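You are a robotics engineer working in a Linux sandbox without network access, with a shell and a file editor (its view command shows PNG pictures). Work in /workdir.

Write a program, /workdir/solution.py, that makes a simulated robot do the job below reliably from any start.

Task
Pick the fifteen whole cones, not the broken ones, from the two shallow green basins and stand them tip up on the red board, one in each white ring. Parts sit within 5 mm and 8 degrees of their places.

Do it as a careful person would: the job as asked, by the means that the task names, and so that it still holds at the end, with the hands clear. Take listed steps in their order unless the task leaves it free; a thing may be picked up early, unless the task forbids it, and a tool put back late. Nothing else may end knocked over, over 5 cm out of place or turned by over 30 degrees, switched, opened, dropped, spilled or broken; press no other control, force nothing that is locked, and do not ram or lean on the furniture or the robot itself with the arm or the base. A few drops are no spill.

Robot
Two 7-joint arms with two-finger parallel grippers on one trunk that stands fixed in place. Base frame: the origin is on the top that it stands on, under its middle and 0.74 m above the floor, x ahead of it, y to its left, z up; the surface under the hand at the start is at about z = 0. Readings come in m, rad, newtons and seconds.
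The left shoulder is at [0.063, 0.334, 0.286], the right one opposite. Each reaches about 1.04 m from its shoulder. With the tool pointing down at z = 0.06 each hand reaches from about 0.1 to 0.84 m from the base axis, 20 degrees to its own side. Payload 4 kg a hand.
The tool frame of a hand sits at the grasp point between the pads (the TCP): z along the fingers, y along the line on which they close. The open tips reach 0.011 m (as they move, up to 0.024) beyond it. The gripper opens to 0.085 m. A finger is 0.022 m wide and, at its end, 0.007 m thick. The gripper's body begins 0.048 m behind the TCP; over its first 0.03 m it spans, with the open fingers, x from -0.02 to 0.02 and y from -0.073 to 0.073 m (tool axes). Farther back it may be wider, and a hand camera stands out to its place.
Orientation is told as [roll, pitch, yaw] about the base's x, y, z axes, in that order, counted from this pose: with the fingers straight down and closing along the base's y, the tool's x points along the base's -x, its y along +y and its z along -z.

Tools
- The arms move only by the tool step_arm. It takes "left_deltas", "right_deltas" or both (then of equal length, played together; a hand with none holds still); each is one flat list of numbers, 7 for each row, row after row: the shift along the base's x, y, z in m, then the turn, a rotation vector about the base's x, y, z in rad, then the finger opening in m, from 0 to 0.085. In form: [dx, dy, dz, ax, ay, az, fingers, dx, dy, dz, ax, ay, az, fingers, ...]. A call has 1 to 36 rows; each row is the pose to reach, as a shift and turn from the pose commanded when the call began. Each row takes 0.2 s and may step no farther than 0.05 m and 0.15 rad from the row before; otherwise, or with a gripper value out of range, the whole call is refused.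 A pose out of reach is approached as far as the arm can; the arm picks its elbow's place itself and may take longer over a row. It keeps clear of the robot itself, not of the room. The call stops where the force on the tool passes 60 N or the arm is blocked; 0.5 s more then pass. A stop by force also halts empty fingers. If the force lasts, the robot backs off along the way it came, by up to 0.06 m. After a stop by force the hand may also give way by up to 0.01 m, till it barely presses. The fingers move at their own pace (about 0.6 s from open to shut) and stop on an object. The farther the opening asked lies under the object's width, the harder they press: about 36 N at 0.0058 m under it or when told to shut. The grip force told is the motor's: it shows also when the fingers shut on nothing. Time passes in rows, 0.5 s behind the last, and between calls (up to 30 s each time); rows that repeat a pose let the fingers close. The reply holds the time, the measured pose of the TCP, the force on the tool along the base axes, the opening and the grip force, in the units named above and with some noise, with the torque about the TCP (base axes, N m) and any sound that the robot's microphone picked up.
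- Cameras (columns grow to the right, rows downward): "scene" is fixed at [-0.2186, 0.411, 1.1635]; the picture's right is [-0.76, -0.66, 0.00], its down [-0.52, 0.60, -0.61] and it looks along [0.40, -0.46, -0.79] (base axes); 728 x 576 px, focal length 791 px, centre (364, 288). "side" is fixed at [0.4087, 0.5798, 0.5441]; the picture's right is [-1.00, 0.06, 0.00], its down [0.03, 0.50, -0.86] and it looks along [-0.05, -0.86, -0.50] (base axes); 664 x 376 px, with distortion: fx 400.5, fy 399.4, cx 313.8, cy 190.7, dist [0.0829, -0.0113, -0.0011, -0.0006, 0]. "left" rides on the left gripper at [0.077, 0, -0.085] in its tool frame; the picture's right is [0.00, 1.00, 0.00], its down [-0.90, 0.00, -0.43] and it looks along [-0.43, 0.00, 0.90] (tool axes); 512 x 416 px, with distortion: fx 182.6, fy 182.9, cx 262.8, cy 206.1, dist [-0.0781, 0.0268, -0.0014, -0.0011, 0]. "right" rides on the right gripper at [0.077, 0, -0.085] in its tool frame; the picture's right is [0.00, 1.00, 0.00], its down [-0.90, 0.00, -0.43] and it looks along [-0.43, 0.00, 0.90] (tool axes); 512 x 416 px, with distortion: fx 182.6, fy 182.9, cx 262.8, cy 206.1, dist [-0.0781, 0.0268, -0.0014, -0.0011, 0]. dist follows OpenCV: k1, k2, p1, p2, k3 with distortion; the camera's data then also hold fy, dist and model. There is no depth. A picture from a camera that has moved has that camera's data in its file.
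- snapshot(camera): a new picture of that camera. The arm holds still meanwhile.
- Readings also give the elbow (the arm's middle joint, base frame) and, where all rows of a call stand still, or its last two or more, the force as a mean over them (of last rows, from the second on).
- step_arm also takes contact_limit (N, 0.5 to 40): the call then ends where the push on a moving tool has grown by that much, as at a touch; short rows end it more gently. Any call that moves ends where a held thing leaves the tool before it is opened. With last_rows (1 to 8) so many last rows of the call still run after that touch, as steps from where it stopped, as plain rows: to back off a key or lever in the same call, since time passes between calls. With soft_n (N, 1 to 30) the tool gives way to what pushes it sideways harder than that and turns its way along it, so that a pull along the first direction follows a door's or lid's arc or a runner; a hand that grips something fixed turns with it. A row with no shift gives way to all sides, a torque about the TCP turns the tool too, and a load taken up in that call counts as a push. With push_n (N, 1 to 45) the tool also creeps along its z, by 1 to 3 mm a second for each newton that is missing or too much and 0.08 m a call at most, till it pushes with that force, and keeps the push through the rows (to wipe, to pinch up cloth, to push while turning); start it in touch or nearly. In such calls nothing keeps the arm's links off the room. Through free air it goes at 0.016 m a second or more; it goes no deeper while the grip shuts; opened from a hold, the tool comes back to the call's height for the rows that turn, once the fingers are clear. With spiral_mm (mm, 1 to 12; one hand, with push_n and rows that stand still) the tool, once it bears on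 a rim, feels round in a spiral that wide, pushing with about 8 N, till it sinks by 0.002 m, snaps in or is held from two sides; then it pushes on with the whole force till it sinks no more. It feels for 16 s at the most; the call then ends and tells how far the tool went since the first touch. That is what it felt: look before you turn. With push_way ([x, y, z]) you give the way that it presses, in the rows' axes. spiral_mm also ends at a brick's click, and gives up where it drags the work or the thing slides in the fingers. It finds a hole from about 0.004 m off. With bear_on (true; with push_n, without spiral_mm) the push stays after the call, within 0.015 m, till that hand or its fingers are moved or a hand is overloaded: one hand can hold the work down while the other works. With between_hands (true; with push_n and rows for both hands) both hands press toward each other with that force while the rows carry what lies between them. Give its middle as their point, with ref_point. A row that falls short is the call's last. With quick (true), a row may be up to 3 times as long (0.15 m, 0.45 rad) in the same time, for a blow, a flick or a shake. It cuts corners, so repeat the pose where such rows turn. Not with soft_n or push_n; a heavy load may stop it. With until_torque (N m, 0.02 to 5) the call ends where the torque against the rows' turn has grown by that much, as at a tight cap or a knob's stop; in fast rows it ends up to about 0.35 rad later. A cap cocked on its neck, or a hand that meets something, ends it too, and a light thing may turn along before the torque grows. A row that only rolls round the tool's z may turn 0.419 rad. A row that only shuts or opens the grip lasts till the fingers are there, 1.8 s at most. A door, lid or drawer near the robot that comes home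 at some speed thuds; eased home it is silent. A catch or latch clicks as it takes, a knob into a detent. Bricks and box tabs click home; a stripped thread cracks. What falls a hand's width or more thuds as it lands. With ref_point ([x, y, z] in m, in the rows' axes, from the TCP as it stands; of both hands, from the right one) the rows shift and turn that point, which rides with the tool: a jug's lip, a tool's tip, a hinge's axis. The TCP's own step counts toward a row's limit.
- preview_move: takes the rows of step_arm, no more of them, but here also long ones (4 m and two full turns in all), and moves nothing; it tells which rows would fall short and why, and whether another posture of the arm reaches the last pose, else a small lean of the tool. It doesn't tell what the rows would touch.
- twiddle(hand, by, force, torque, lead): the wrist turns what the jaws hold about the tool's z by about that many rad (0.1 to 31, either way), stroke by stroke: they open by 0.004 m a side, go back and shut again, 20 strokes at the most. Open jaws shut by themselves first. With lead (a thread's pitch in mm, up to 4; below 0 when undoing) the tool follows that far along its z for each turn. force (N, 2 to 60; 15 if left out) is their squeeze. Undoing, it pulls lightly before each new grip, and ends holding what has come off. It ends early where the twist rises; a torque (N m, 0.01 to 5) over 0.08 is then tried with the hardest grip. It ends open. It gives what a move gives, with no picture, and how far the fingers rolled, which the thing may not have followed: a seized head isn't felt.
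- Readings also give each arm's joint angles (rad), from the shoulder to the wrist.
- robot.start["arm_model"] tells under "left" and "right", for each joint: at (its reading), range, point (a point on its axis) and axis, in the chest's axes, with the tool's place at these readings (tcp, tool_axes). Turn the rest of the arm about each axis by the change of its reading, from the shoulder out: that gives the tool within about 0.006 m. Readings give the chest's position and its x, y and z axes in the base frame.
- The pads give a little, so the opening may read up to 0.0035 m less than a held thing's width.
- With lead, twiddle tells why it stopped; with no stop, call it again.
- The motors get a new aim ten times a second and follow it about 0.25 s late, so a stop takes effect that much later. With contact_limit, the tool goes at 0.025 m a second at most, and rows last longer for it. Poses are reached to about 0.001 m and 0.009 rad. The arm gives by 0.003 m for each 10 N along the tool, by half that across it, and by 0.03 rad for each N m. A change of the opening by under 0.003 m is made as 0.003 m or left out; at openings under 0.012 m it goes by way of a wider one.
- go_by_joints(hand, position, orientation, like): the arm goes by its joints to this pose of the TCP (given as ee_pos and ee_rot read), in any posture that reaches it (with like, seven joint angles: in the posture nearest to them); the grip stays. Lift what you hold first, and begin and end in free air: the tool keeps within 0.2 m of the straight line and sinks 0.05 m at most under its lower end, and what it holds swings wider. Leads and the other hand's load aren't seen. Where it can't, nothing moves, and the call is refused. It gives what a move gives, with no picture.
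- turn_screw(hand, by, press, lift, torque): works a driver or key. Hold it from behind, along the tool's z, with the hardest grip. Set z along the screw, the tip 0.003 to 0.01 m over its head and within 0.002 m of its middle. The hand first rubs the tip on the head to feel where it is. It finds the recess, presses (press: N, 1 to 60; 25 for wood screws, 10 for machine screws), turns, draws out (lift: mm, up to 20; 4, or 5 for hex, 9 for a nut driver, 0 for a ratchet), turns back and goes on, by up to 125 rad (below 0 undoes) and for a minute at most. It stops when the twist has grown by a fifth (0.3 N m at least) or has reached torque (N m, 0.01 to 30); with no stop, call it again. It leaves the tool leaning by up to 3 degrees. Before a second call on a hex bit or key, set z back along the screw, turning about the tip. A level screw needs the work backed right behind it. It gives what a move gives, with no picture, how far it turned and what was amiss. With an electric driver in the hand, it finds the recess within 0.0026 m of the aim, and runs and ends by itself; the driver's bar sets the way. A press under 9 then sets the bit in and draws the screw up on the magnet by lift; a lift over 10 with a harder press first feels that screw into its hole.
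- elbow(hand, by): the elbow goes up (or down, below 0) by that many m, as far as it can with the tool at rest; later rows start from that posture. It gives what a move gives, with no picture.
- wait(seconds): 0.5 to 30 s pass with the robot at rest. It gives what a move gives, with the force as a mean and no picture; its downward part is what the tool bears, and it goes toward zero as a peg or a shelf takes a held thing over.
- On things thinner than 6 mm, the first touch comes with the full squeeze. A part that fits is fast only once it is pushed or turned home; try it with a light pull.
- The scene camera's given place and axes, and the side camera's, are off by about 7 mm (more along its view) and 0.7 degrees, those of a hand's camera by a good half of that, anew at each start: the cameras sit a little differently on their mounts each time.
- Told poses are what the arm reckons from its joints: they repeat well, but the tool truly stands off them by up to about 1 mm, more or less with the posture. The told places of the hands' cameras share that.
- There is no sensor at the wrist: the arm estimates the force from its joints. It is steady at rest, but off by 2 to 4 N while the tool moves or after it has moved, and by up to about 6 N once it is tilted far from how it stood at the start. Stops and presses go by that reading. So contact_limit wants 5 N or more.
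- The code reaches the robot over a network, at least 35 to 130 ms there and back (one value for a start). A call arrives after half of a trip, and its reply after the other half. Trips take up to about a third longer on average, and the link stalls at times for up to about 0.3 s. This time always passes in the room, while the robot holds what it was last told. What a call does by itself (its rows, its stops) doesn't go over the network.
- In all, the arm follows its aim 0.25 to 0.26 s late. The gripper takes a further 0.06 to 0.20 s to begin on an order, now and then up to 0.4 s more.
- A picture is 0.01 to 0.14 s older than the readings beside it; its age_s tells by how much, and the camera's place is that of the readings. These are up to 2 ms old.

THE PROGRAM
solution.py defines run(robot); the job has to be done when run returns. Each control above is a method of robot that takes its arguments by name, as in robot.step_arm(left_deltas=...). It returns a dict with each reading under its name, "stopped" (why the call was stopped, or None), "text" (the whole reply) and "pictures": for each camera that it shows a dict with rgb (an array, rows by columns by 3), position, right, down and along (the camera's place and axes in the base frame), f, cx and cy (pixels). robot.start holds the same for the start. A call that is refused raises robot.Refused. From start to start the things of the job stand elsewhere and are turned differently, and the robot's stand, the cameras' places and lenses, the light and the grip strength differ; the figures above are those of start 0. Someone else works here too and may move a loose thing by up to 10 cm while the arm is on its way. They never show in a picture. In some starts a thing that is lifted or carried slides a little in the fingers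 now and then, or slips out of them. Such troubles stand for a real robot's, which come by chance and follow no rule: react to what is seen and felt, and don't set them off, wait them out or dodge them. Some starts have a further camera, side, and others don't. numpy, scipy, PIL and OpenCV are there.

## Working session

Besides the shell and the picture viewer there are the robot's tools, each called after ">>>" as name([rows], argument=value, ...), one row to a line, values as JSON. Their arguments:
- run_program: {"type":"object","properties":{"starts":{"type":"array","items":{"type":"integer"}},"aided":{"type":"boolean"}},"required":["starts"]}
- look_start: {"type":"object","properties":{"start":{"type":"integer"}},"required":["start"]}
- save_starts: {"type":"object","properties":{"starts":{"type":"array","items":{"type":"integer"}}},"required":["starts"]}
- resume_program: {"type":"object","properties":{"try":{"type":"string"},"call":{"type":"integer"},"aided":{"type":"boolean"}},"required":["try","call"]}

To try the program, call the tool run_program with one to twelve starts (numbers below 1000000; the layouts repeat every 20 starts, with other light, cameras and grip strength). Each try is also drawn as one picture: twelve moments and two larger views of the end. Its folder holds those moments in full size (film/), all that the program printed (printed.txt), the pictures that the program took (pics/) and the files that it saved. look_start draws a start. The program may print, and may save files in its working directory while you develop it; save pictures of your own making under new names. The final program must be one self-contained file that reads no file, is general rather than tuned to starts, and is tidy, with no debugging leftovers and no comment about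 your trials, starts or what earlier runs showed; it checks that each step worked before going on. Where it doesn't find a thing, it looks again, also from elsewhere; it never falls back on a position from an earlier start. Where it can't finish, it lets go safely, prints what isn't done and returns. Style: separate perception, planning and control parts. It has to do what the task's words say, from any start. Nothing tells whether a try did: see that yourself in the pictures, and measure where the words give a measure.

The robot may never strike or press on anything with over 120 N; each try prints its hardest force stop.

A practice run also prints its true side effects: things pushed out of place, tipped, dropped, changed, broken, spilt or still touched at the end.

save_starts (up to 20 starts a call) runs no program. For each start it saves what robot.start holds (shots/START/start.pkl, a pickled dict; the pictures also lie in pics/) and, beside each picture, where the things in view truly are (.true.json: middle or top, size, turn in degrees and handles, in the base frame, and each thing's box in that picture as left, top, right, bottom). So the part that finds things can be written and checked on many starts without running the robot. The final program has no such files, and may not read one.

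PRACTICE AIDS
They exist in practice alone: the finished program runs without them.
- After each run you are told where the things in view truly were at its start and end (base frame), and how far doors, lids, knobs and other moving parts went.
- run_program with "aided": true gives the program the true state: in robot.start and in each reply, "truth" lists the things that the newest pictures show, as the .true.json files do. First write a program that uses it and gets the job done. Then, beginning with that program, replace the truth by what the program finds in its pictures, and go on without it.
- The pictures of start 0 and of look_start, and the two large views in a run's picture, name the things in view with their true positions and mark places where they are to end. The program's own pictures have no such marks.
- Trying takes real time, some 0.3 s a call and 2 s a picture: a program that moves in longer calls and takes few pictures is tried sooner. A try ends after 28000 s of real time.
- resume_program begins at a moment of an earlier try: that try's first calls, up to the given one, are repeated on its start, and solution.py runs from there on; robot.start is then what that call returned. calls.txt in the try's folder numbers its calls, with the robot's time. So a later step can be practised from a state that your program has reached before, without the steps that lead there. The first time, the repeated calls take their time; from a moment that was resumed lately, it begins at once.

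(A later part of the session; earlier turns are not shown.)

```bash
cd /workdir; cat dev/parts/2_kin.py dev/parts/3_plan.py
```

```text
# =============================================================================================
# Planning: the arm, the room it moves in, and the choice of grips and paths
# =============================================================================================

JOINT_MARGIN = np.array([0.15, 0.15, 0.15, 0.04, 0.15, 0.06, 0.15])
LEAST_BEND = 0.3
LINK_RADIUS = 0.055
HOVER = 0.11  # height of the TCP at which the hand and a held cone clear all the job's things


class Arm:
    """Kinematics of one arm. All methods take any number of leading dimensions."""

    def __init__(self, name, start):
        model = start["arm_model"][name]
        chest = np.array(start["chest axes"])
        self.name = name
        self.at = np.array(model["at"])
        self.points = np.array(model["point"] + [model["tcp"]]) @ chest + start["chest position"]
        self.axes = np.array(model["axis"]) @ chest
        self.axes /= norm(self.axes)[:, None]
        self.tool = (np.array(model["tool_axes"]) @ chest).T
        self.cross = -np.cross(self.axes[:, None], np.eye(3))
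        self.low, self.high = np.array(model["range"]).T + [JOINT_MARGIN, -JOINT_MARGIN]
        self.low[[3, 5]] = LEAST_BEND
        points, axes, self.tool_upright = self.frames(np.zeros(7))
        self.signs = np.sign(axes[np.arange(7), [2, 1, 2, 1, 2, 1, 2]])
        self.shoulder = with_height(points[0, :2], points[1, 2])
        self.upper, self.fore, self.hand = np.diff(points[[1, 3, 5, 7], 2])

    def frames(self, q):
        """The joints' points followed by the TCP, the joints' axes, and the tool's axes."""
        change = (q - self.at)[..., None, None]
        spins = np.eye(3) + np.sin(change) * self.cross + (1 - np.cos(change)) * (self.cross @ self.cross)
        whole = np.broadcast_to(np.eye(3), q.shape[:-1] + (3, 3))
        points, axes = [np.broadcast_to(self.points[0], q.shape[:-1] + (3,))], []
        for i in range(7):
            axes.append(whole @ self.axes[i])
            whole = whole @ spins[..., i, :, :]
            points.append(points[-1] + whole @ (self.points[i + 1] - self.points[i]))
        return np.stack(points, axis=-2), np.stack(axes, axis=-2), whole @ self.tool

    def pose(self, q):
        points, _, tool = self.frames(q)
        return tool_pose(points[..., 7, :], tool)

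    def allows(self, q):
        return ((q > self.low) & (q < self.high)).all(axis=-1)

    def strain(self, q):
        """0 while all joints are well inside their ranges, rising toward the ends."""
        room = np.minimum(q - self.low, self.high - q)
        return (np.clip(1 - room / 0.35, 0, None) ** 2).sum(axis=-1)

    def posture(self, pose, swivel):
        """Joint angles for a pose with the elbow swung from its highest place, and if they exist."""
        tool = tool_axes(pose)
        line = pose[..., :3] - self.hand * tool[..., 2] - self.shoulder
        reach = norm(line)[..., None]
        line = line / reach
        ahead = (self.upper ** 2 - self.fore ** 2 + reach ** 2) / (2 * reach)
        aside = np.sqrt(np.clip(self.upper ** 2 - ahead ** 2, 0, None))
        top = UP - line[..., 2:] * line
        top /= norm(top)[..., None] + 1e-9
        swivel = np.asarray(swivel)[..., None]
        upper = ahead * line + aside * (np.cos(swivel) * top + np.sin(swivel) * np.cross(line, top))
        fore = reach * line - upper

        def aim(frame, vector):
            x, y, z = np.moveaxis((vector[..., None, :] @ frame)[..., 0, :], -1, 0)
            about, bend = np.arctan2(y, x), np.arctan2(np.hypot(x, y), z)
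            return about, bend, frame @ turn(2, about) @ turn(1, bend)

        q1, q2, frame = aim(np.eye(3), upper)
        q3, q4, frame = aim(frame, fore)
        back = np.abs(q3) > np.pi / 2
        q1, q2, q3 = wrap(q1 + np.pi * back), np.where(back, -q2, q2), wrap(q3 + np.pi * back)
        q5, q6, frame = aim(frame, tool[..., 2])
        rest = np.swapaxes(frame, -1, -2) @ tool @ self.tool_upright.T
        q7 = np.arctan2(rest[..., 1, 0], rest[..., 0, 0])
        q = np.stack([q1, q2, q3, q4, q5, q6, q7], axis=-1) * self.signs
        return q, self.allows(q) & (aside[..., 0] > 0)

    def balls(self, q):
        """Centres of balls of LINK_RADIUS that cover the arm from the upper arm to the fingers."""
        points, _, _ = self.frames(q)
        shoulder, elbow, wrist, tcp = (points[..., i, :] for i in (1, 3, 5, 7))
        links = [(shoulder, elbow, (0.3, 0.5, 0.7, 0.85)), (elbow, wrist, (0, 0.25, 0.5, 0.75)),
                 (wrist, tcp, (0, 0.2, 0.4, 0.65, 0.85))]
        return np.stack([a + s * (b - a) for a, b, shares in links for s in shares], axis=-2)


class Room:
    """A height map of all that the hand may not touch, each thing widened by a margin."""
    ORIGIN = np.array([-0.5, -1.2])
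    CELL = 0.001

    def __init__(self, world, margin, without=None):
        self.map = np.zeros((1400, 2200), np.float32)
        behind = self.ORIGIN[0] + np.arange(len(self.map)) * self.CELL + margin + 0.01 - world.leaflet
        slope = np.clip(behind * LEAFLET_SLOPE, 0, LEAFLET_HEIGHT + margin)
        self.map[:] = np.where(behind > LEAFLET_DEPTH, 9, slope)[:, None]
        self.map[:, :self.cells(np.array([0, world.wall + margin]))[1]] = 9
        self.add(np.zeros(2), 0.14, lambda xy: np.select([norm(xy) < 0.085, norm(xy) < 0.13], [9, 0.12]))
        if world.board:
            others = self.map[self.cells(np.array([0.12, 0]))[0]:, self.cells(np.array([0, world.span[1]]))[1]:]
            np.maximum(others, 0.075, out=others)
            self.add(world.board.centre, 0.15, lambda xy: BOARD_TOP * world.board.covers(xy + world.board.centre, margin))
        for basin in world.basins:
            self.add(basin, 0.15, lambda xy: np.interp(norm(xy) + margin, *BASIN_PROFILE) * (norm(xy) < BASIN_RADIUS + margin))
        for cone in world.cones:
            if cone is not without:
                self.add(cone.spot, 0.06, lambda xy: self.cone_top(cone, xy, margin))

    @staticmethod
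    def cone_top(cone, xy, margin):
        if cone.standing:
            inside = CONE_RADIUS + margin - norm(xy)
            return (cone.floor + np.minimum(inside / np.tan(TAPER), cone.length)) * (inside > 0)
        along, across = np.moveaxis(xy @ turn(2, cone.yaw)[:2, :2], -1, 0)
        radius = cone_radius(np.clip(along - margin, 0, None))
        inside = (along > -margin - 0.0015) & (along < cone.length + margin) & (np.abs(across) < radius + margin)
        return (cone.floor + 2 * radius) * inside

    def cells(self, xy):
        return np.clip((xy - self.ORIGIN) / self.CELL + 0.5, 0, np.array(self.map.shape) - 1).astype(np.int32)

    def add(self, centre, reach, height):
        low, high = self.cells(centre - reach), self.cells(centre + reach)
        window = self.map[low[0]:high[0], low[1]:high[1]]
        window[:] = np.maximum(window, height(self.ORIGIN + grid(low, high, 1) * self.CELL - centre))

    def gap(self, points):
        """The least height above the map among each set of points."""
        cells = self.cells(points[..., :2])
        return (points[..., 2] - self.map[cells[..., 0], cells[..., 1]]).min(axis=-1)


@lru_cache
def hand_points(opening):
    """Points on the fingers and on the rest of the hand, in the tool's axes."""
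    def surface(boxes, step):
        points = []
        for box in boxes:
            lines = [np.linspace(a, b, int(np.ceil((b - a) / step)) + 1) for a, b in box]
            block = np.stack(np.meshgrid(*lines, indexing="ij"), -1).reshape(-1, 3)
            points.append(block[np.isclose(block[..., None], box).any(axis=(1, 2))])
        return np.vstack(points + [part * [1, -1, 1] for part in points])

    pad, h = (-PAD_HALF, PAD_HALF), opening / 2
    fingers = [(pad, (h, h + FINGER_TIP), (0.017, PAD_END)),
               (pad, (h, h + 0.0135), (-0.014, 0.017)),
               ((-0.015, 0.015), (h, h + 0.034), (-0.035, -0.014))]
    body = [((-0.02, 0.02), (0, h + 0.045), (-0.05, -0.035)),
            ((-0.02, 0.02), (0, 0.069), (-0.085, -0.05)),
            ((-0.02, 0.02), (0, 0.045), (-0.1, -0.085)),
            ((-0.038, 0.038), (0, 0.038), (-0.14, -0.1)),
            ((-0.047, 0.047), (0, 0.047), (-0.2, -0.14)),
            ((-0.055, -0.031), (0, 0.019), (-0.122, -0.084)),
            ((0.035, 0.088), (0, 0.019), (-0.116, -0.0835)),
            ((0.088, 0.098), (0, 0.019), (-0.116, -0.092)),
            ((0.035, 0.08), (0, 0.046), (-0.17, -0.134))]
    return surface(fingers, 0.005), surface(body, 0.014)


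def placed(points, poses):
    return poses[..., None, :3] + points @ np.swapaxes(tool_axes(poses), -1, -2)


class Clearance:
    """Judges how well the hand keeps clear of everything but one cone."""

    def __init__(self, world, without=None):
        self.wide, self.easy, self.tight = (Room(world, margin, without) for margin in (0.008, 0.004, 0.0015))

    def cost(self, poses, opening):
        """0 with ample room, more with little room, and infinite where the hand would touch."""
        fingers, body = hand_points(opening)
        cost = np.full(len(poses), np.inf)
        free = np.flatnonzero(self.wide.gap(placed(body, poses)) > 0.004)
        points = placed(fingers, poses[free])
        lower = np.where(fingers[:, 2] > 0.01, 0.0005, 0.003)[:, None] * UP
        cost[free] = np.select([self.easy.gap(points - lower) > 0, self.tight.gap(points - lower / 2) > 0], [0, 1.5], np.inf)
        return cost


@dataclass(eq=False)
class Grip:
    """A way to hold a cone. `upright` tells whether the cone is put down standing."""
    cone: Cone
    pose: np.ndarray
    opening: float
    width: float
    upright: bool
    cost: float

    def pose_for(self, cone):
        """Where the tool is when the cone in this grip has that other place, or places."""
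        motion = cone.axes @ self.cone.axes.T
        return tool_pose(cone.base + motion @ (self.pose[:3] - self.cone.base), motion @ tool_axes(self.pose))


def grip_on(cone, axes, along, offset, opening, gap, upright, cost):
    """The grip that has the point `along` the cone's axis at `offset` (tool x and y), and the tips
    `gap` above the floor. None if the pads wouldn't reach well round the cone."""
    anchor = cone.base + along * cone.axes[:, 0]
    position = anchor - axes[:, :2] @ offset
    lowest = position[2] + axes[2, 2] * PAD_END - np.abs(axes[2, :2]) @ [PAD_HALF, opening / 2 + FINGER_TIP]
    position = position + axes[:, 2] * (cone.floor + gap - lowest) / axes[2, 2]
    if (anchor - position) @ axes[:, 2] > PAD_END - 0.0022:
        return None
    steps = np.arange(0, CONE_LENGTH, 0.0005)
    axis = (cone.base + steps[:, None] * cone.axes[:, 0] - position) @ axes
    thickest = steps[(np.abs(axis[:, 0]) < PAD_HALF) & (axis[:, 2] < PAD_END)][0]
    return Grip(cone, tool_pose(position, axes), opening, 2 * cone_radius(thickest), upright, cost)


def raising_grips(cone):
    """Grips on a lying cone that lean over its tip and leave its base free to be stood on."""
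    for (lean, cost), (opening, pinch) in product(((40, 0), (35, 0.2), (45, 0.3)), ((0.032, 0), (0.026, 0.5))):
        along = 0.0015 + 2 * PAD_HALF * np.cos(lean * DEG - TAPER)
        axes = turn(2, cone.yaw) @ turn(1, lean * DEG) @ FINGERS_DOWN
        offset = [PAD_HALF - 0.004 * np.sin(lean * DEG), 0]
        yield grip_on(cone, axes, along, offset, opening, 0.002, True, cost + pinch)


def shifting_grips(cone):
    """Steep grips on the thick end of a lying cone, to lay it down elsewhere."""
    for lean, roll, flip, (opening, aside) in product((0, 15, -15, 28, -28), (0, 6, -6, 11, -11), (0, np.pi),
                                                      ((0.032, 0), (0.026, 0), (0.028, 0.002), (0.028, -0.002))):
        axes = cone.axes @ turn(0, roll * DEG) @ turn(1, lean * DEG - TAPER) @ turn(2, flip) @ FINGERS_DOWN
        offset = np.cos(flip) * np.array([0.004 if lean > 0 else -0.004, aside])
        cost = abs(lean) / 60 + abs(roll) / 12 + 80 * (0.032 - opening) + 200 * abs(aside)
        yield grip_on(cone, axes, 0.002, offset, opening, 0.002, False, cost)


def steep_grips(cone):
    """Grips from above on a standing cone."""
    for heading, lean in product(np.arange(24) * 15, (0, 10, -10, 20, -20)):
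        axes = turn(2, heading * DEG) @ turn(1, lean * DEG) @ FINGERS_DOWN
        opening = 0.025 if cone.floor == BOARD_TOP else 0.032
        yield grip_on(cone, axes, 0.012, [0, 0], opening, 0.008 - abs(lean) * 1e-4, True, abs(lean) / 8)


def release_opening(grip):
    return round(grip.width + (0.005 if grip.cone.standing else 0.011), 3)


def hovering(pose):
    return at_height(pose, np.maximum(pose[..., 2], HOVER))


class Planner:
    """Chooses grips, places and routes for one arm. A route is a list of stops, each a pose with its
    joint angles, between which the joints move evenly. It ends hovering over the pose that it is for."""
    SWIVELS = np.array([0, 0.35, -0.35, 0.7, -0.7])
    DETOURS = np.array([(0, lift, 0, fold, 0, -lift - fold, 0) for lift, fold in (
        (0, 0), (-0.08, 0.03), (-0.2, 0.1), (-0.25, 0.4), (0.05, -0.35), (-0.45, 0.3), (-0.55, 0.7), (-0.2, -0.3))])
    BALL_SKIN = LINK_RADIUS * np.array([(0, 0, -1), (1, 0, -0.5), (-1, 0, -0.5), (0, 1, -0.5), (0, -1, -0.5)])
    UNDER_LOAD = np.array([(x, y, -0.03) for x, y in product((-0.02, 0, 0.02), repeat=2)])

    def __init__(self, arm, q, world, other_balls, failures=()):
        self.arm, self.q, self.world = arm, q, world
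        self.other_balls, self.failures = other_balls, failures
        self.room = Room(world, 0.012)

    # --- postures and routes ---

    def arm_blocked(self, q):
        """Whether the arm comes too near the room, the other arm or its own column."""
        balls = self.arm.balls(q)
        to_room = self.room.gap(balls[..., 3:10, None, :] + self.BALL_SKIN).min(axis=-1)
        to_other = norm(balls[..., None, :] - self.other_balls).min(axis=(-1, -2))
        hand = balls[..., 8:, :] - self.arm.shoulder
        at_column = ((norm(hand[..., :2]) < 0.14) & (hand[..., 2] < 0.12)).any(axis=-1)
        return (to_room < 0.01) | (to_other < 2.6 * LINK_RADIUS) | at_column

    def hand_blocked(self, poses):
        """Whether the hand or what it may hold comes too near the room for a move through the air."""
        fingers, body = hand_points(0.035)
        points = placed(np.vstack([fingers[::7], body[::2]]), poses)
        return np.minimum(self.room.gap(points), self.room.gap(poses[..., None, :3] + self.UNDER_LOAD)) < 0.016

    def postures(self, poses):
        """For each pose, the best joint angles to hover over it and their cost; infinite if there are none."""
        q, fine = self.arm.posture(np.stack([hovering(poses), poses])[:, :, None], self.SWIVELS)
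        fine = fine.all(axis=0)
        fine[fine] = ~self.arm_blocked(q[:, fine]).any(axis=0)
        cost = self.arm.strain(q).max(axis=0) + self.SWIVELS ** 2 + 0.25 * np.abs(q[0] - self.q).max(axis=-1)
        cost = np.where(fine, cost, np.inf)
        return q[0, np.arange(len(poses)), cost.argmin(axis=1)], cost.min(axis=1)

    def route(self, pose, q, loaded):
        """The best free route to this posture, directly or by one detour, or None."""
        vias = (self.q + q) / 2 + self.DETOURS
        legs = np.stack([np.linspace(self.q, vias, 16, axis=1), np.linspace(vias, q, 16, axis=1)], axis=1)
        tracks = legs.reshape(len(vias), -1, 7)
        paths = self.arm.pose(tracks)
        hit = self.arm_blocked(tracks) | self.hand_blocked(paths)
        hit[:, :10] &= ~np.logical_and.accumulate(hit[:, :10], axis=1)
        fine = ~hit.any(axis=1) & self.arm.allows(vias)
        fine[0] &= self.runs_straight(paths[0])
        fine[1:] &= self.runs_straight(paths[1:, :16]) & self.runs_straight(paths[1:, 16:])
        cost = norm(self.DETOURS)
        if loaded:
            standing = np.reshape([cone.spot for cone in self.world.cones if cone.standing], (-1, 2))
            cost = cost + 3 * (norm(paths[..., None, :2] - standing) < 0.04).any(axis=-1).mean(axis=-1)
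        best = np.where(fine, cost, np.inf).argmin()
        if not fine[best]:
            return None
        return [(paths[best, 16], vias[best])] * bool(best) + [(hovering(pose), q)]

    @staticmethod
    def runs_straight(path):
        """Whether a path keeps as near to a straight line as the robot asks of a move by the joints."""
        line = np.linspace(path[..., 0, :3], path[..., -1, :3], path.shape[-2], axis=-2)
        dip = line[..., 2].min(axis=-1) - path[..., 2].min(axis=-1)
        return (norm(path[..., :3] - line).max(axis=-1) < 0.18) & (dip < 0.04)

    def choices(self, poses, costs, room_cost, loaded=False):
        """The poses that are in reach and have room, best first: (index, route)."""
        if not len(poses):
            return
        q, awkwardness = self.postures(poses)
        costs = costs + awkwardness
        for failed in self.failures:
            costs += 2 * ((norm(poses[:, :3] - failed[:3]) < 0.01) & (norm(wrap(poses[:, 3:] - failed[3:])) < 0.15))
        order = ranked(costs)
        for batch in np.split(order, np.arange(200, len(order), 200)) if len(order) else ():
            for index in batch[ranked(costs[batch] + room_cost(batch))][:20]:
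                if route := self.route(poses[index], q[index], loaded):
                    yield index, route

    def routes(self, poses, costs):
        """Routes to poses in free air, best first."""
        choices = self.choices(poses, costs, lambda batch: np.where(self.hand_blocked(poses[batch]), np.inf, 0))
        return (route for _, route in choices)

    def looks(self, target, distance, headings):
        """Routes to poses from which the camera sees the target from above."""
        tilts = np.array([(0, 0), (0, 15), (0, -15), (15, 0), (-15, 0), (0, 27), (0, -27)]) * DEG
        poses = np.array([(0, 0, 0, heading, *tilt) for heading in headings for tilt in tilts])
        poses[:, :3] = with_height(target, 0.0) - tool_axes(poses) @ [0.065, 0, distance - 0.085]
        return self.routes(hovering(poses), 7 * norm(poses[:, 4:]))

    def rests(self):
        """Routes to poses in which the hand is high up and out of the way."""
        side = np.sign(self.arm.shoulder[1])
        angles = np.array(list(product(side * np.array([45, 25, 0]) * DEG, np.arange(8) * 45 * DEG)))
        xy = self.arm.shoulder[:2] + 0.26 * direction(angles[:, 0])
        poses = np.column_stack([with_height(xy, 0.4), angles[:, 1], np.zeros((len(xy), 2))])
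        return self.routes(poses, -3 * side * angles[:, 0])

    # --- grips and places ---

    def picks(self, cone, family, to_ring):
        """Grips on the cone with which it can be taken to a place, and the routes to them, best first."""
        grips = [grip for grip in family(cone) if grip]
        poses, clearance = np.array([grip.pose for grip in grips]), Clearance(self.world, cone)

        def room_cost(batch):
            return np.concatenate([clearance.cost(poses[i:i + 1], grips[i].opening) for i in batch])

        choices = self.choices(poses, np.array([grip.cost for grip in grips]), room_cost)
        for index, route in islice(choices, 6):
            onward = copy(self)
            onward.q = route[-1][1]
            if next(onward.places(grips[index], to_ring, clearance), None):
                yield grips[index], route

    def free_spots(self, held):
        """Spots of the bare table near the board with room round them."""
        world = self.world
        y = world.board.centre[1]
        spots = grid((0.14, y - 0.3), (world.leaflet - 0.035, y + 0.3), 0.02).reshape(-1, 2)
        free = world.in_job_area(spots) & ~world.board.covers(spots, 0.04)
        for basin in world.basins:
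            free &= norm(spots - basin) > BASIN_RADIUS + 0.04
        for cone in world.cones:
            free &= (norm(spots - cone.middle[:2]) > 0.06) | (cone is held)
        return spots[free]

    def free_rings(self, held):
        rings = self.world.board.rings
        others = [cone.hull()[:, :2] for cone in self.world.cones if cone is not held]
        return rings[norm(rings[:, None] - np.vstack(others + [(9, 9)])).min(axis=1) > CONE_RADIUS + 0.008]

    def places(self, grip, to_ring, clearance):
        """Where to put a held cone down and the routes there, best first."""
        world, source = self.world, grip.cone
        spots = self.free_rings(source) if to_ring else self.free_spots(source)
        if not to_ring:
            preference = 3 * norm(spots - source.spot) + 3 * norm(spots - world.board.centre)
            preference += 20 * np.clip(np.abs(norm(spots - self.arm.shoulder[:2]) - 0.45) - 0.15, 0, None)
        elif source.floor == BOARD_TOP:
            preference = 150 * norm(spots - source.spot)
        else:
            along, back = world.board.along_rows(spots)
            preference = 10 * along - 150 * back
        yaws = np.arange(24) * 15 * DEG + (world.board.yaw + source.yaw - grip.pose[3]) * to_ring
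        spots, yaws, costs = np.repeat(spots, 24, axis=0), np.tile(yaws, len(spots)), np.repeat(preference, 24)
        if not grip.upright:
            spots = spots - 0.02 * direction(yaws)
        targets = Cone(spots, BOARD_TOP if to_ring else 0.0, grip.upright, yaws)
        needs = [(grip.pose_for(targets), release_opening(grip))]
        if not grip.upright:
            following = next(raising_grips(source))
            needs.append((following.pose_for(targets), following.opening))
            costs = costs + self.postures(needs[1][0])[1]

        def room_cost(batch):
            return sum(clearance.cost(poses[batch], opening) for poses, opening in needs)

        for index, route in self.choices(needs[0][0], costs, room_cost, loaded=True):
            yield replace(targets, spot=spots[index], yaw=yaws[index]), route
```

```bash
cd /workdir; cat dev/parts/4_hand.py dev/parts/5_job.py dev/parts/9_debug.py
```

```text
# =============================================================================================
# Control: one hand's moves, grips and pictures
# =============================================================================================

SQUEEZE = 0.0035  # how far the opening asked lies under the cone's width


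class Hand:
    """Drives one arm and checks that each move and grip came out as asked."""

    def __init__(self, robot, name):
        self.robot, self.name = robot, name
        self.arm = Arm(name, robot.start)
        self.reading = robot.start
        self.asked = min(self.width, 0.085)
        self.grip = None  # the grip on the cone that is held
        self.mount, self.grey, self.calibrated = None, None, False

    def read(self, key):
        return np.array(self.reading[f"{self.name}_{key}"])

    @property
    def pose(self):
        axes = Rotation.from_euler("xyz", self.read("ee_rot")).as_matrix() @ TOLD_ZERO
        return tool_pose(self.read("ee_pos"), axes)

    @property
    def q(self):
        return self.read("joint angles")

    @property
    def width(self):
        return float(self.read("grip_width"))

    def look(self):
        self.reading = self.robot.snapshot(camera=self.name)
        picture = self.reading["pictures"][self.name]
        if self.mount is None:
            self.mount = told_mount(picture, self.pose)
        load = self.grip and (self.grip.cone.hull() - self.grip.pose[:3]) @ tool_axes(self.grip.pose)
        return View(picture, self.pose, self.width, self.mount, self.grey, load)

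    def arrived(self, goal):
        if self.reading["stopped"]:
            raise Trouble(f"the {self.name} hand was stopped on its way ({self.reading['stopped']})")
        if norm(self.pose[:3] - goal[:3]) > 0.006:
            raise Trouble(f"the {self.name} hand fell short of its way")

    def follow(self, route):
        """Follows a route by the joints, and tells whether the robot agreed to it."""
        for pose, q in route:
            orientation = Rotation.from_matrix(tool_axes(pose) @ TOLD_ZERO.T).as_euler("xyz")
            try:
                self.reading = self.robot.go_by_joints(hand=self.name, position=pose[:3].tolist(),
                                                       orientation=orientation.tolist(), like=q.tolist())
            except self.robot.Refused as refusal:
                if pose is not route[0][0]:
                    raise Trouble(f"the {self.name} hand can't go on ({refusal})")
                return False
            self.arrived(pose)
        return True

    def step(self, poses, **options):
        """Moves through poses near the present one, and tells whether the robot stopped short."""
        here = self.pose
        turns = Rotation.from_matrix(tool_axes(poses) @ tool_axes(here).T).as_rotvec()
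        rows = np.column_stack([poses[:, :3] - here[:3], turns, np.full(len(poses), self.asked)])
        self.reading = self.robot.step_arm(**{f"{self.name}_deltas": rows.ravel().tolist()}, **options)
        return bool(self.reading["stopped"])

    def rise(self, height=HOVER):
        here = self.pose
        if here[2] < height - 0.005:
            heights = np.r_[here[2] + 0.003, np.arange(here[2] + 0.012, height, 0.025), height]
            self.step(at_height(here, np.minimum(heights, height)))
            self.arrived(at_height(here, height))

    def sink(self, goal, beyond=0.0):
        """Goes straight down to the goal, or a little beyond, until something is touched.
        Returns how far above the goal the tool ended."""
        for limit in (6, 8):
            above = self.pose[2] - goal[2]
            slow = np.arange(min(above - 0.001, 2 * beyond), -beyond - 1e-6, -0.001) if beyond else [0.0]
            heights = np.r_[np.arange(above - 0.001, slow[0], -0.01), slow] if len(slow) else [-beyond]
            touched = self.step(raised(goal, np.array(heights)), contact_limit=limit)
            if not touched or self.pose[2] - goal[2] < 0.004:
                break
        return self.pose[2] - goal[2]

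    def set_fingers(self, opening):
        if opening != self.asked:
            self.asked = opening
            self.step(self.pose[None])

    def holds(self):
        return self.width > self.asked + 0.0007 and self.read("finger_force") > 4

    def close_on(self, grip):
        self.set_fingers(grip.width - SQUEEZE)
        if not self.holds() or self.width > grip.width + 0.004:
            width = self.width
            self.set_fingers(grip.opening)
            raise Trouble(f"the fingers closed to {width:.4f} m, not on a cone of {grip.width:.4f} m")
        self.grip = grip

    def keep_hold(self):
        """Follows up on a cone that has slid to a thinner place, and tells whether it is still held."""
        if self.grip and self.read("finger_force") < 12:
            self.set_fingers(max(self.width - SQUEEZE, 0.0))
        if not self.holds():
            self.grip = None
        return bool(self.grip)

    def release(self):
        self.set_fingers(release_opening(self.grip))
        self.grip = None


# =============================================================================================
# The job: look, choose the next cone, move it, and check the result
# =============================================================================================

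SEATED = 0.003  # a standing cone this near the middle of a ring is left alone
MOST_MOVES = 120
MOST_SURVEYS = 40
ALL_ROUND = np.arange(12) * 30 * DEG
SIDEWAYS = np.array([70, 90, 110, -70, -90, -110]) * DEG


class Job:
    def __init__(self, robot):
        self.robot = robot
        self.hand, self.idle = Hand(robot, "left"), Hand(robot, "right")
        self.world = World(wall=min(self.idle.pose[1], self.idle.arm.shoulder[1]) - 0.16)
        self.failures = []    # tool poses at which something went wrong
        self.located = False  # whether the board and the basins are thought to be where they were last seen
        self.moves = 0

    # --- getting about ---

    def planner(self):
        hand, idle = self.hand, self.idle
        return Planner(hand.arm, hand.q, self.world, idle.arm.balls(idle.q), self.failures)

    def travel(self, routes):
        """Follows the first of the routes that the robot agrees to, and tells whether there was one."""
        return any(self.hand.follow(route) for route in islice(routes, 6))

    def rest(self):
        self.hand.rise()
        if not self.travel(self.planner().rests()):
            raise Trouble(f"the {self.hand.name} hand finds no way to its rest")

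    def change_hands(self):
        self.rest()
        self.hand, self.idle = self.idle, self.hand
        if self.hand.asked > 0.06:
            self.hand.set_fingers(0.032)
        if self.world.board and not self.hand.calibrated:
            self.calibrate()

    # --- looking ---

    def view_of(self, target, distance, headings):
        """A picture of the target from above, or None if the hand can't get there."""
        if self.travel(self.planner().looks(np.array(target), distance, headings)):
            return self.hand.look()
        return None

    def views_of(self, target, headings=ALL_ROUND):
        """Two pictures of the target from different places, by whichever hand can take them."""
        for last in (False, True):
            views = [self.view_of(target + (shift, 0), 0.28, headings) for shift in (-0.04, 0.04)]
            if all(views):
                return views
            if not last:
                self.change_hands()
        raise Trouble("neither hand can look at a part of the table")

    def search(self):
        """Looks along the table from high up until the board and both basins have been seen."""
        world, board, basins = self.world, None, []
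        middle = world.board.centre[1] if world.board else -0.2
        for shift in (0, -0.15, 0.15, -0.3, 0.3, 0.45):
            view = self.view_of((0.32, middle + shift), 0.38, np.array([0, 0.3, -0.3, np.pi]))
            if not view:
                continue
            if not board and (board := find_board(view)):
                self.hand.grey = table_grey(view, board)
            basins += [new for new in find_basins(view) if all(norm(new - old) > BASIN_RADIUS for old in basins)]
            if board and len(basins) >= 2:
                world.board, world.basins = board, sorted(basins, key=lambda basin: norm(basin - board.centre))[:2]
                world.wall = min(world.wall, min(basin[1] for basin in world.basins) - 0.21)
                return
        raise Trouble("the board and the two basins can't all be seen")

    def calibrate(self):
        """Finds how the camera sits on the hand, from pictures of the rings taken from several sides."""
        centre, views = self.world.board.centre, []
        line = centre - self.hand.arm.shoulder[:2]
        for turned, shift, distance in ((90, 0.04, 0.3), (90, -0.03, 0.26), (0, 0, 0.24), (-90, -0.03, 0.26), (-90, 0.04, 0.3)):
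            heading = np.arctan2(line[1], line[0]) + turned * DEG
            view = self.view_of(centre + (shift, 0), distance, heading + np.array([0, 0.3, -0.3]))
            if view and self.hand.grey is None:
                self.hand.grey = table_grey(view, self.world.board)
            views += [view] if view else []
        result = fit_mount(views, self.hand.mount)
        if not result:
            raise Trouble("the pictures of the board don't agree")
        self.world.board, self.hand.mount = result
        self.hand.calibrated = True

    def track_board(self, view):
        board = fit_board([view], self.world.board)
        if norm(board.centre - self.world.board.centre) > 0.004 or not board_agrees(view, board):
            raise Trouble("the board isn't where it was")
        self.world.board = board

    def survey(self):
        """Looks closely at the board and the basins, and finds all cones in and around them."""
        world = self.world
        if not self.located:
            self.search()
        self.located = False
        if not self.hand.calibrated:
            self.calibrate()
        views = self.views_of(world.board.centre, SIDEWAYS)
        board = fit_board(views, world.board)
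        if not all(board_agrees(view, board) for view in views):
            raise Trouble("the board isn't where it was")
        world.board, world.leaflet = board, find_leaflet(views, board)
        areas = [(board.centre, views)]
        for index in np.argsort([norm(basin - self.hand.arm.shoulder[:2]) for basin in world.basins]):
            views = self.views_of(world.basins[index])
            rims = [rim for view in views for rim in find_basins(view) if norm(rim - world.basins[index]) < 0.05]
            if len(rims) < 2 or norm(rims[0] - rims[-1]) > 0.006:
                raise Trouble("a basin isn't where it was")
            world.basins[index] = np.mean(rims, axis=0)
            areas.append((world.basins[index], views))
        world.cones, self.located = [], True
        for centre, views in areas:
            self.add_cones(views, centre)

    def add_cones(self, views, centre):
        """Adds the cones that these pictures show round the centre, leaving basins to their own pictures."""
        world = self.world

        def wanted(xy):
            elsewhere = [norm(xy - basin) < BASIN_RADIUS for basin in world.basins if basin is not centre]
            return world.in_job_area(xy) & (norm(xy - centre) < 0.22) & ~np.any(elsewhere, axis=0)

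        silhouettes = Silhouettes(views, world)
        silhouettes.cones = list(world.cones)
        world.cones += silhouettes.discover(wanted)

    def recheck(self, spot):
        """Takes a picture and checks that the things round the spot are as they were thought to be.
        Returns the cones there, each with its place in this picture."""
        world, view = self.world, self.hand.look()
        if world.board.covers(spot):
            self.track_board(view)
        silhouettes = Silhouettes([view], world)
        found = silhouettes.confirm([cone for cone in world.cones if norm(cone.middle[:2] - spot) < 0.11])
        if silhouettes.discover(lambda xy: world.in_job_area(xy) & (norm(xy - spot) < 0.05)):
            raise Trouble("a cone has turned up where there was none")
        return found

    # --- moving cones ---

    def update(self, old, new):
        self.world.cones[:] = [cone for cone in self.world.cones if cone is not old] + ([new] if new else [])

    def pick(self, grip):
        """From above the cone: checks it, grips it and lifts it."""
        hand, cone = self.hand, grip.cone
        hand.set_fingers(grip.opening)
        seen = self.recheck(cone.middle[:2])[cone]
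        if not seen or norm(seen.middle - cone.middle) > 0.006:
            raise Trouble("the cone isn't where it was")
        if cone.standing:
            grip = replace(grip, cone=seen, pose=grip.pose_for(seen))
        if hand.sink(grip.pose) > 0.002:
            raise Trouble("the hand met something on its way down to the cone")
        hand.close_on(grip)
        self.update(cone, None)
        hand.rise()

    def put(self):
        """Carries the held cone to a free place and lets go of it there."""
        hand, world, grip = self.hand, self.world, self.hand.grip
        to_ring = grip.cone.standing
        for target, route in islice(self.planner().places(grip, to_ring, Clearance(world)), 6):
            if hand.keep_hold() and hand.follow(route):
                break
        else:
            raise Trouble("there is no way to a place for the cone")
        if not hand.keep_hold():
            raise Trouble("the cone has slipped out of the fingers")
        if to_ring:
            self.track_board(hand.look())
            target.spot = min(world.board.rings, key=lambda ring: norm(ring - target.spot))
        if hand.sink(grip.pose_for(target), beyond=0.002) > 0.012:
            raise Trouble("the hand met something on its way down with the cone")
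        hand.release()
        self.update(None, target)
        hand.rise()
        if grip.upright == grip.cone.standing:
            seen = self.recheck(target.spot)[target]
            if not seen:
                raise Trouble("the cone isn't where it was put")
            self.update(target, seen)

    def unseated(self):
        return [cone for cone in self.world.cones if cone.whole and self.world.ring_miss(cone) > SEATED]

    def options(self):
        """What could be done next, most urgent first: (cone, family of grips, whether it goes to a ring)."""
        cones = sorted(self.unseated(), key=lambda cone: norm(cone.spot - self.world.board.centre))
        yield from ((cone, steep_grips, True) for cone in cones if cone.standing)
        for floor, family in product((BOARD_TOP, 0.0, BASIN_FLOOR), (raising_grips, shifting_grips)):
            yield from ((cone, family, False) for cone in cones if not cone.standing and cone.floor == floor)

    def move_one(self):
        """Brings one cone a step nearer its ring, and tells whether this hand could."""
        planner = self.planner()
        for cone, family, to_ring in self.options():
            for grip, route in planner.picks(cone, family, to_ring):
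                if self.hand.follow(route):
                    self.moves += 1
                    self.failures.append(grip.pose)
                    self.pick(grip)
                    self.put()
                    self.failures.pop()
                    return True
        return False

    def move_all(self):
        """Moves cones for as long as either hand can, and tells whether any was moved."""
        before = self.moves
        if self.idle.grip:
            self.change_hands()
        if self.hand.grip:
            self.moves += 1
            self.put()
        while self.unseated() and self.moves < MOST_MOVES:
            if not self.move_one():
                self.change_hands()
                if not self.move_one():
                    break
        return self.moves > before

    def work(self):
        for _ in range(MOST_SURVEYS):
            try:
                self.hand.keep_hold()
                self.hand.rise()
                if not self.world.board and self.hand.name == "left":
                    self.change_hands()
                self.survey()
                if not self.move_all():
                    return
            except Trouble as trouble:
                print(f"Looking again: {trouble}.")

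    def finish(self):
        self.rest()
        seated = sum(cone.whole and self.world.ring_miss(cone) < 0.005 for cone in self.world.cones)
        print(f"{seated} of {CONE_COUNT} whole cones stand in their rings.")


def run(robot):
    job = Job(robot)
    job.work()
    job.finish()


# ---- development only ----
import pickle, time, traceback, sys
MODE = "@MODE@"
LOG = []
class Spy:
    def __init__(self, robot):
        self._r = robot; self.start = robot.start; self.Refused = robot.Refused; self.n = 0; self.t = 0; self.truth = []
    def __getattr__(self, name):
        f = getattr(self._r, name)
        def g(**kw):
            try: r = f(**kw)
            except self.Refused as e: print('    refused', name, str(e)[:150]); raise
            self.n += 1; self.t = r.get('t', self.t)
            if name == 'snapshot': self.truth = r.get('truth', []); self.pic = r['pictures'][kw['camera']]
            if name != 'snapshot' and name != 'preview_move':
                LOG.append(dict(kind=name, n=self.n, kw=kw, reply={k: v for k, v in r.items() if k not in ('pictures', 'truth')}))
            return r
        return g
def _trace(cls, name, after):
    f = getattr(cls, name)
    def g(self, *a, **k):
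        r = f(self, *a, **k); after(self, r, *a, **k); return r
    setattr(cls, name, g)
def mm(v): return np.round(np.array(v) * 1000, 1)
def near(spy, p):
    T = [t for t in spy.truth if 'cone' in t['name'] and 'leaf' not in t['name']]
    if not T: return ''
    t = min(T, key=lambda t: norm(t['centre'] - p)); return f"err {mm(p - t['centre'])} {t['name'][0]} tilt {t['tilt']}"
def _look(h, v):
    p = dict(h.robot.pic); p['rgb'] = cv2.imencode('.png', p['rgb'])[1]
    LOG.append(dict(kind='look', n=h.robot.n, hand=h.name, pic=p, pose=h.pose, width=h.width, load=h.grip and (h.grip.cone.hull() - h.grip.pose[:3]) @ tool_axes(h.grip.pose), mount=h.mount, grey=h.grey,
                    truth=h.robot.truth, world=dump(JOB.world), by=[f.name for f in traceback.extract_stack()[-6:-2]]))
def dump(w):
    return dict(board=w.board and (w.board.centre, w.board.yaw), basins=list(w.basins), leaflet=w.leaflet, wall=w.wall,
                cones=[(c.spot, c.floor, c.standing, c.yaw, c.whole) for c in w.cones])
_trace(Hand, 'look', _look)
def say(o, *a): print(f"[{o.robot.n} {o.robot.t:.0f}s]", *a)
def _survey(j, r):
    w = j.world; LOG.append(dict(kind='world', n=j.robot.n, world=dump(w), q={h.name: h.q for h in (j.hand, j.idle)}, hand=j.hand.name))
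    say(j, 'survey', mm(w.board.centre), round(w.board.yaw / DEG, 1), mm(w.basins).tolist(), round(w.leaflet, 3), 'whole', sum(c.whole for c in w.cones),
        'broken', sum(not c.whole for c in w.cones), 'standing', sum(c.standing for c in w.cones), [float(mm(w.ring_miss(c))) for c in w.cones if c.standing])
    if MODE == 'survey': raise StopIteration
MOST_SURVEYS = 2 if MODE == 'survey' else 8 if MODE == 'full' else MOST_SURVEYS
_trace(Job, 'survey', _survey)
_trace(Job, 'calibrate', lambda j, r: say(j, 'mount', j.hand.name, mm(j.hand.mount), j.hand.grey.round()))
def _close(h, r, g):
    say(h, h.name[0], 'pick', 'S' if g.cone.standing else 'R' if g.upright else 'T', mm(g.cone.middle[:2]), (g.pose[3:] / DEG).round(),
        'w', mm(g.width), mm(h.width), h.read('finger_force'), near(h.robot, g.cone.middle))
_trace(Hand, 'close_on', _close)
_trace(Hand, 'sink', lambda h, r, goal, beyond=0: beyond and say(h, '   down', mm(goal[:2]), (goal[3:] / DEG).round(), mm(r), 'w', mm(h.width), h.read('finger_force'), h.read('wrist_force')))
def true_miss(spy):
    B = [t for t in spy.truth if t['name'] == 'ring board']
    if not B: return None
    rings = Board(np.array(B[0]['centre'][:2]), B[0]['yaw'] * DEG).rings
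    return [round(1000 * float(norm(rings - t['centre'][:2]).min()), 1) for t in spy.truth if t['name'] == 'whole cone' and t['centre'][2] > .028]
_trace(Job, 'put', lambda j, r: j.world.cones[-1].floor == BOARD_TOP and say(j, '   miss', mm(j.world.ring_miss(j.world.cones[-1])), near(j.robot, j.world.cones[-1].middle)))
def run(robot):
    global JOB
    t0 = time.time(); c0 = time.process_time()
    JOB = Job(Spy(robot))
    try:
        JOB.work(); JOB.finish()
    except StopIteration: pass
    except Exception: traceback.print_exc(file=sys.stdout)
    print('real', round(time.time() - t0), 'cpu', round(time.process_time() - c0), 'robot', JOB.robot.t)
    pickle.dump(LOG, open('log.pkl', 'wb'))
```

```bash
cd /workdir; cat dev/lib.py dev/rl.py dev/mont.py dev/t_plan.py; ls runs; ls shots
```

```text
import glob,sys
src=''.join(open(f).read() for f in sorted(glob.glob('/workdir/dev/parts/[0-8]*.py')))
open('/tmp/sol_dev.py','w').write(src)
sys.path.insert(0,'/tmp')
from sol_dev import *
def rpose(r,h): return tool_pose(np.array(r[h+'_ee_pos']),Rotation.from_euler('xyz',r[h+'_ee_rot']).as_matrix()@TOLD_ZERO)
def draw(view,cones=(),board=None,basins=(),k=2,gain=1.0):
    im=cv2.resize(np.clip(view.raw*gain,0,255).astype(np.uint8),None,fx=k,fy=k,interpolation=cv2.INTER_CUBIC)
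    P=lambda X:((view.project(X)+.5)*k*16-8).round().astype(np.int32)
    for c in cones:
        cv2.polylines(im,[cv2.convexHull(P(c.hull()))],True,(0,255,255) if c.standing else (255,255,0) if c.whole else (255,0,0),1,cv2.LINE_AA,4)
    circ=direction(np.arange(60)*6*DEG)
    if board:
        for r in board.rings: cv2.polylines(im,[P(with_height(r+RING_RADIUS*circ,BOARD_TOP))],True,(0,128,255),1,cv2.LINE_AA,4)
    for b in basins: cv2.polylines(im,[P(with_height(b+BASIN_RADIUS*circ,BASIN_HEIGHT))],True,(255,0,255),1,cv2.LINE_AA,4)
    return im
def sheet(ims,n=2,name='/workdir/dev/sheet.png'):
    ims=list(ims); H=max(i.shape[0] for i in ims); W=max(i.shape[1] for i in ims)
    ims=[np.pad(i,((0,H-i.shape[0]),(0,W-i.shape[1]),(0,0))) for i in ims]
    while len(ims)%n: ims.append(0*ims[0])
    cv2.imwrite(name,np.vstack([np.hstack(ims[i:i+n]) for i in range(0,len(ims),n)])[:,:,::-1])
from lib import *
import pickle,glob
def runlog(name):
    return pickle.load(open(glob.glob(f'/workdir/runs/{name}*/log.pkl')[0],'rb'))
def mkview(e,mount=None,grey=None):
    p=dict(e['pic']); p['rgb']=cv2.imdecode(p['rgb'],1)
    return View(p,e['pose'],e['width'],e['mount'] if mount is None else mount,e['grey'] if grey is None else grey,e.get('load'))
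def mkworld(d):
    return World(d['board'] and Board(*d['board']),d['basins'],[Cone(*c) for c in d['cones']],d['leaflet'],d['wall'])
def mm(v): return np.round(np.array(v)*1000,1)
def remount(L):
    """recalibrate old logs with the new View"""
    ls=[e for e in L if e['kind']=='look']
    for h in ('right','left'):
        cal=[e for e in ls if e['hand']==h and 'calibrate' in e['by']][:5]
        if not cal: continue
        m0=told_mount(cal[0]['pic'],cal[0]['pose']); g=[e for e in ls if e['hand']==h][-1]['grey']
        b,m=fit_mount([mkview(e,m0,g) for e in cal],m0)
        for e in ls:
            if e['hand']==h: e['mount']=m
        if h=='right': board=b
    return board
import pickle,sys,numpy as np,cv2
def load(i): return pickle.load(open(f'/workdir/shots/{i}/start.pkl','rb'))
if __name__=='__main__':
    for k in range(0,20,4):
        ims=[]
        for i in range(k,k+4):
            im=load(i)['pictures']['scene']['rgb']
            c=np.zeros((600,800,3),np.uint8); h,w=im.shape[:2]; c[:min(h,600),:min(w,800)]=im[:600,:800]
            cv2.putText(c,str(i),(10,30),0,1,(255,0,0),2); ims.append(c)
        m=np.vstack([np.hstack(ims[:2]),np.hstack(ims[2:])])
        cv2.imwrite(f'/workdir/dev/m{k}.png',m[:,:,::-1])
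    for i in range(20):
        s=load(i); print(i,{c:(p['rgb'].shape[:2],round(p['f'])) for c,p in s['pictures'].items()},s['left_ee_pos'],s['left_ee_rot'],s['right_ee_pos'],s['right_ee_rot'],s['chest position'],s['pictures']['scene']['position'])
from rl import *
from mont import load
import time,sys,os
def sim(name,verbose=False,W=None):
    L=runlog(name); e=[e for e in L if e['kind']=='world'][0]; W=W or mkworld(e['world']); s=load(int(name.split('start')[1])%20)
    arms={h:Arm(h,s) for h in('left','right')}; q=dict(e['q']); hand=e['hand']; out=[]; vias=0
    def planner():
        o='left' if hand=='right' else 'right'
        return Planner(arms[hand],q[hand],W,arms[o].balls(q[o]))
    def go(route):
        t=0
        for p,qq in route: t+=.5+2.9*np.abs(qq-q[hand]).max(); q[hand]=qq
        return t
    class J: world=W; failures=[]
    J.unseated=lambda: Job.unseated(J); T=0; swapped=False; tmax=0
    while J.unseated():
        t0=time.time(); P=planner(); done=False
        for cone,fam,ring in Job.options(J):
            r=next(P.picks(cone,fam,ring),None)
            if r:
                g,route=r; T+=go(route); W.cones.remove(cone); n1=len(route)
                r=next(planner().places(g,ring,Clearance(W)),None)
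                if not r: out.append('NOPLACE'); return out
                tgt,route=r; T+=go(route); W.cones.append(tgt); done=True
                out.append({'ra':'R','st':'.','sh':'T','le':'E'}[fam.__name__[:2]]) 
                if verbose: print(hand,fam.__name__[:5],mm(cone.spot),(g.pose[3:]/DEG).round(),round(g.cost,2),'->',mm(tgt.spot),(route[-1][0][3:]/DEG).round(),n1,len(route),q[hand].round(1),round(time.time()-t0,1))
                break
        tmax=max(tmax,time.time()-t0)
        if done: swapped=False
        else:
            if swapped: out.append(f'STUCK {[(mm(c.spot),round(c.yaw/DEG)) for c in J.unseated()]}'); break
            go(next(planner().rests())); hand='left' if hand=='right' else 'right'; swapped=True; out.append('|'+hand[0])
        if len(out)>int(os.environ.get('N',60)): break
    return ''.join(out),round(T),round(tmax,1)
if __name__=='__main__':
    for n in sys.argv[1:]: t=time.time(); print(n,sim(n,len(sys.argv)==2),round(time.time()-t),flush=True)
002_start0
003_start0
004_start0
005_start0
006_start0
007_start0
007_start1
007_start8
008_start20
008_start21
008_start22
008_start23
008_start24
008_start25
008_start26
008_start27
008_start28
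008_start29
009_start0
010_start0
010_start28
011_start0
0
1
10
11
12
13
14
15
16
17
18
19
2
3
4
5
6
7
8
9
```

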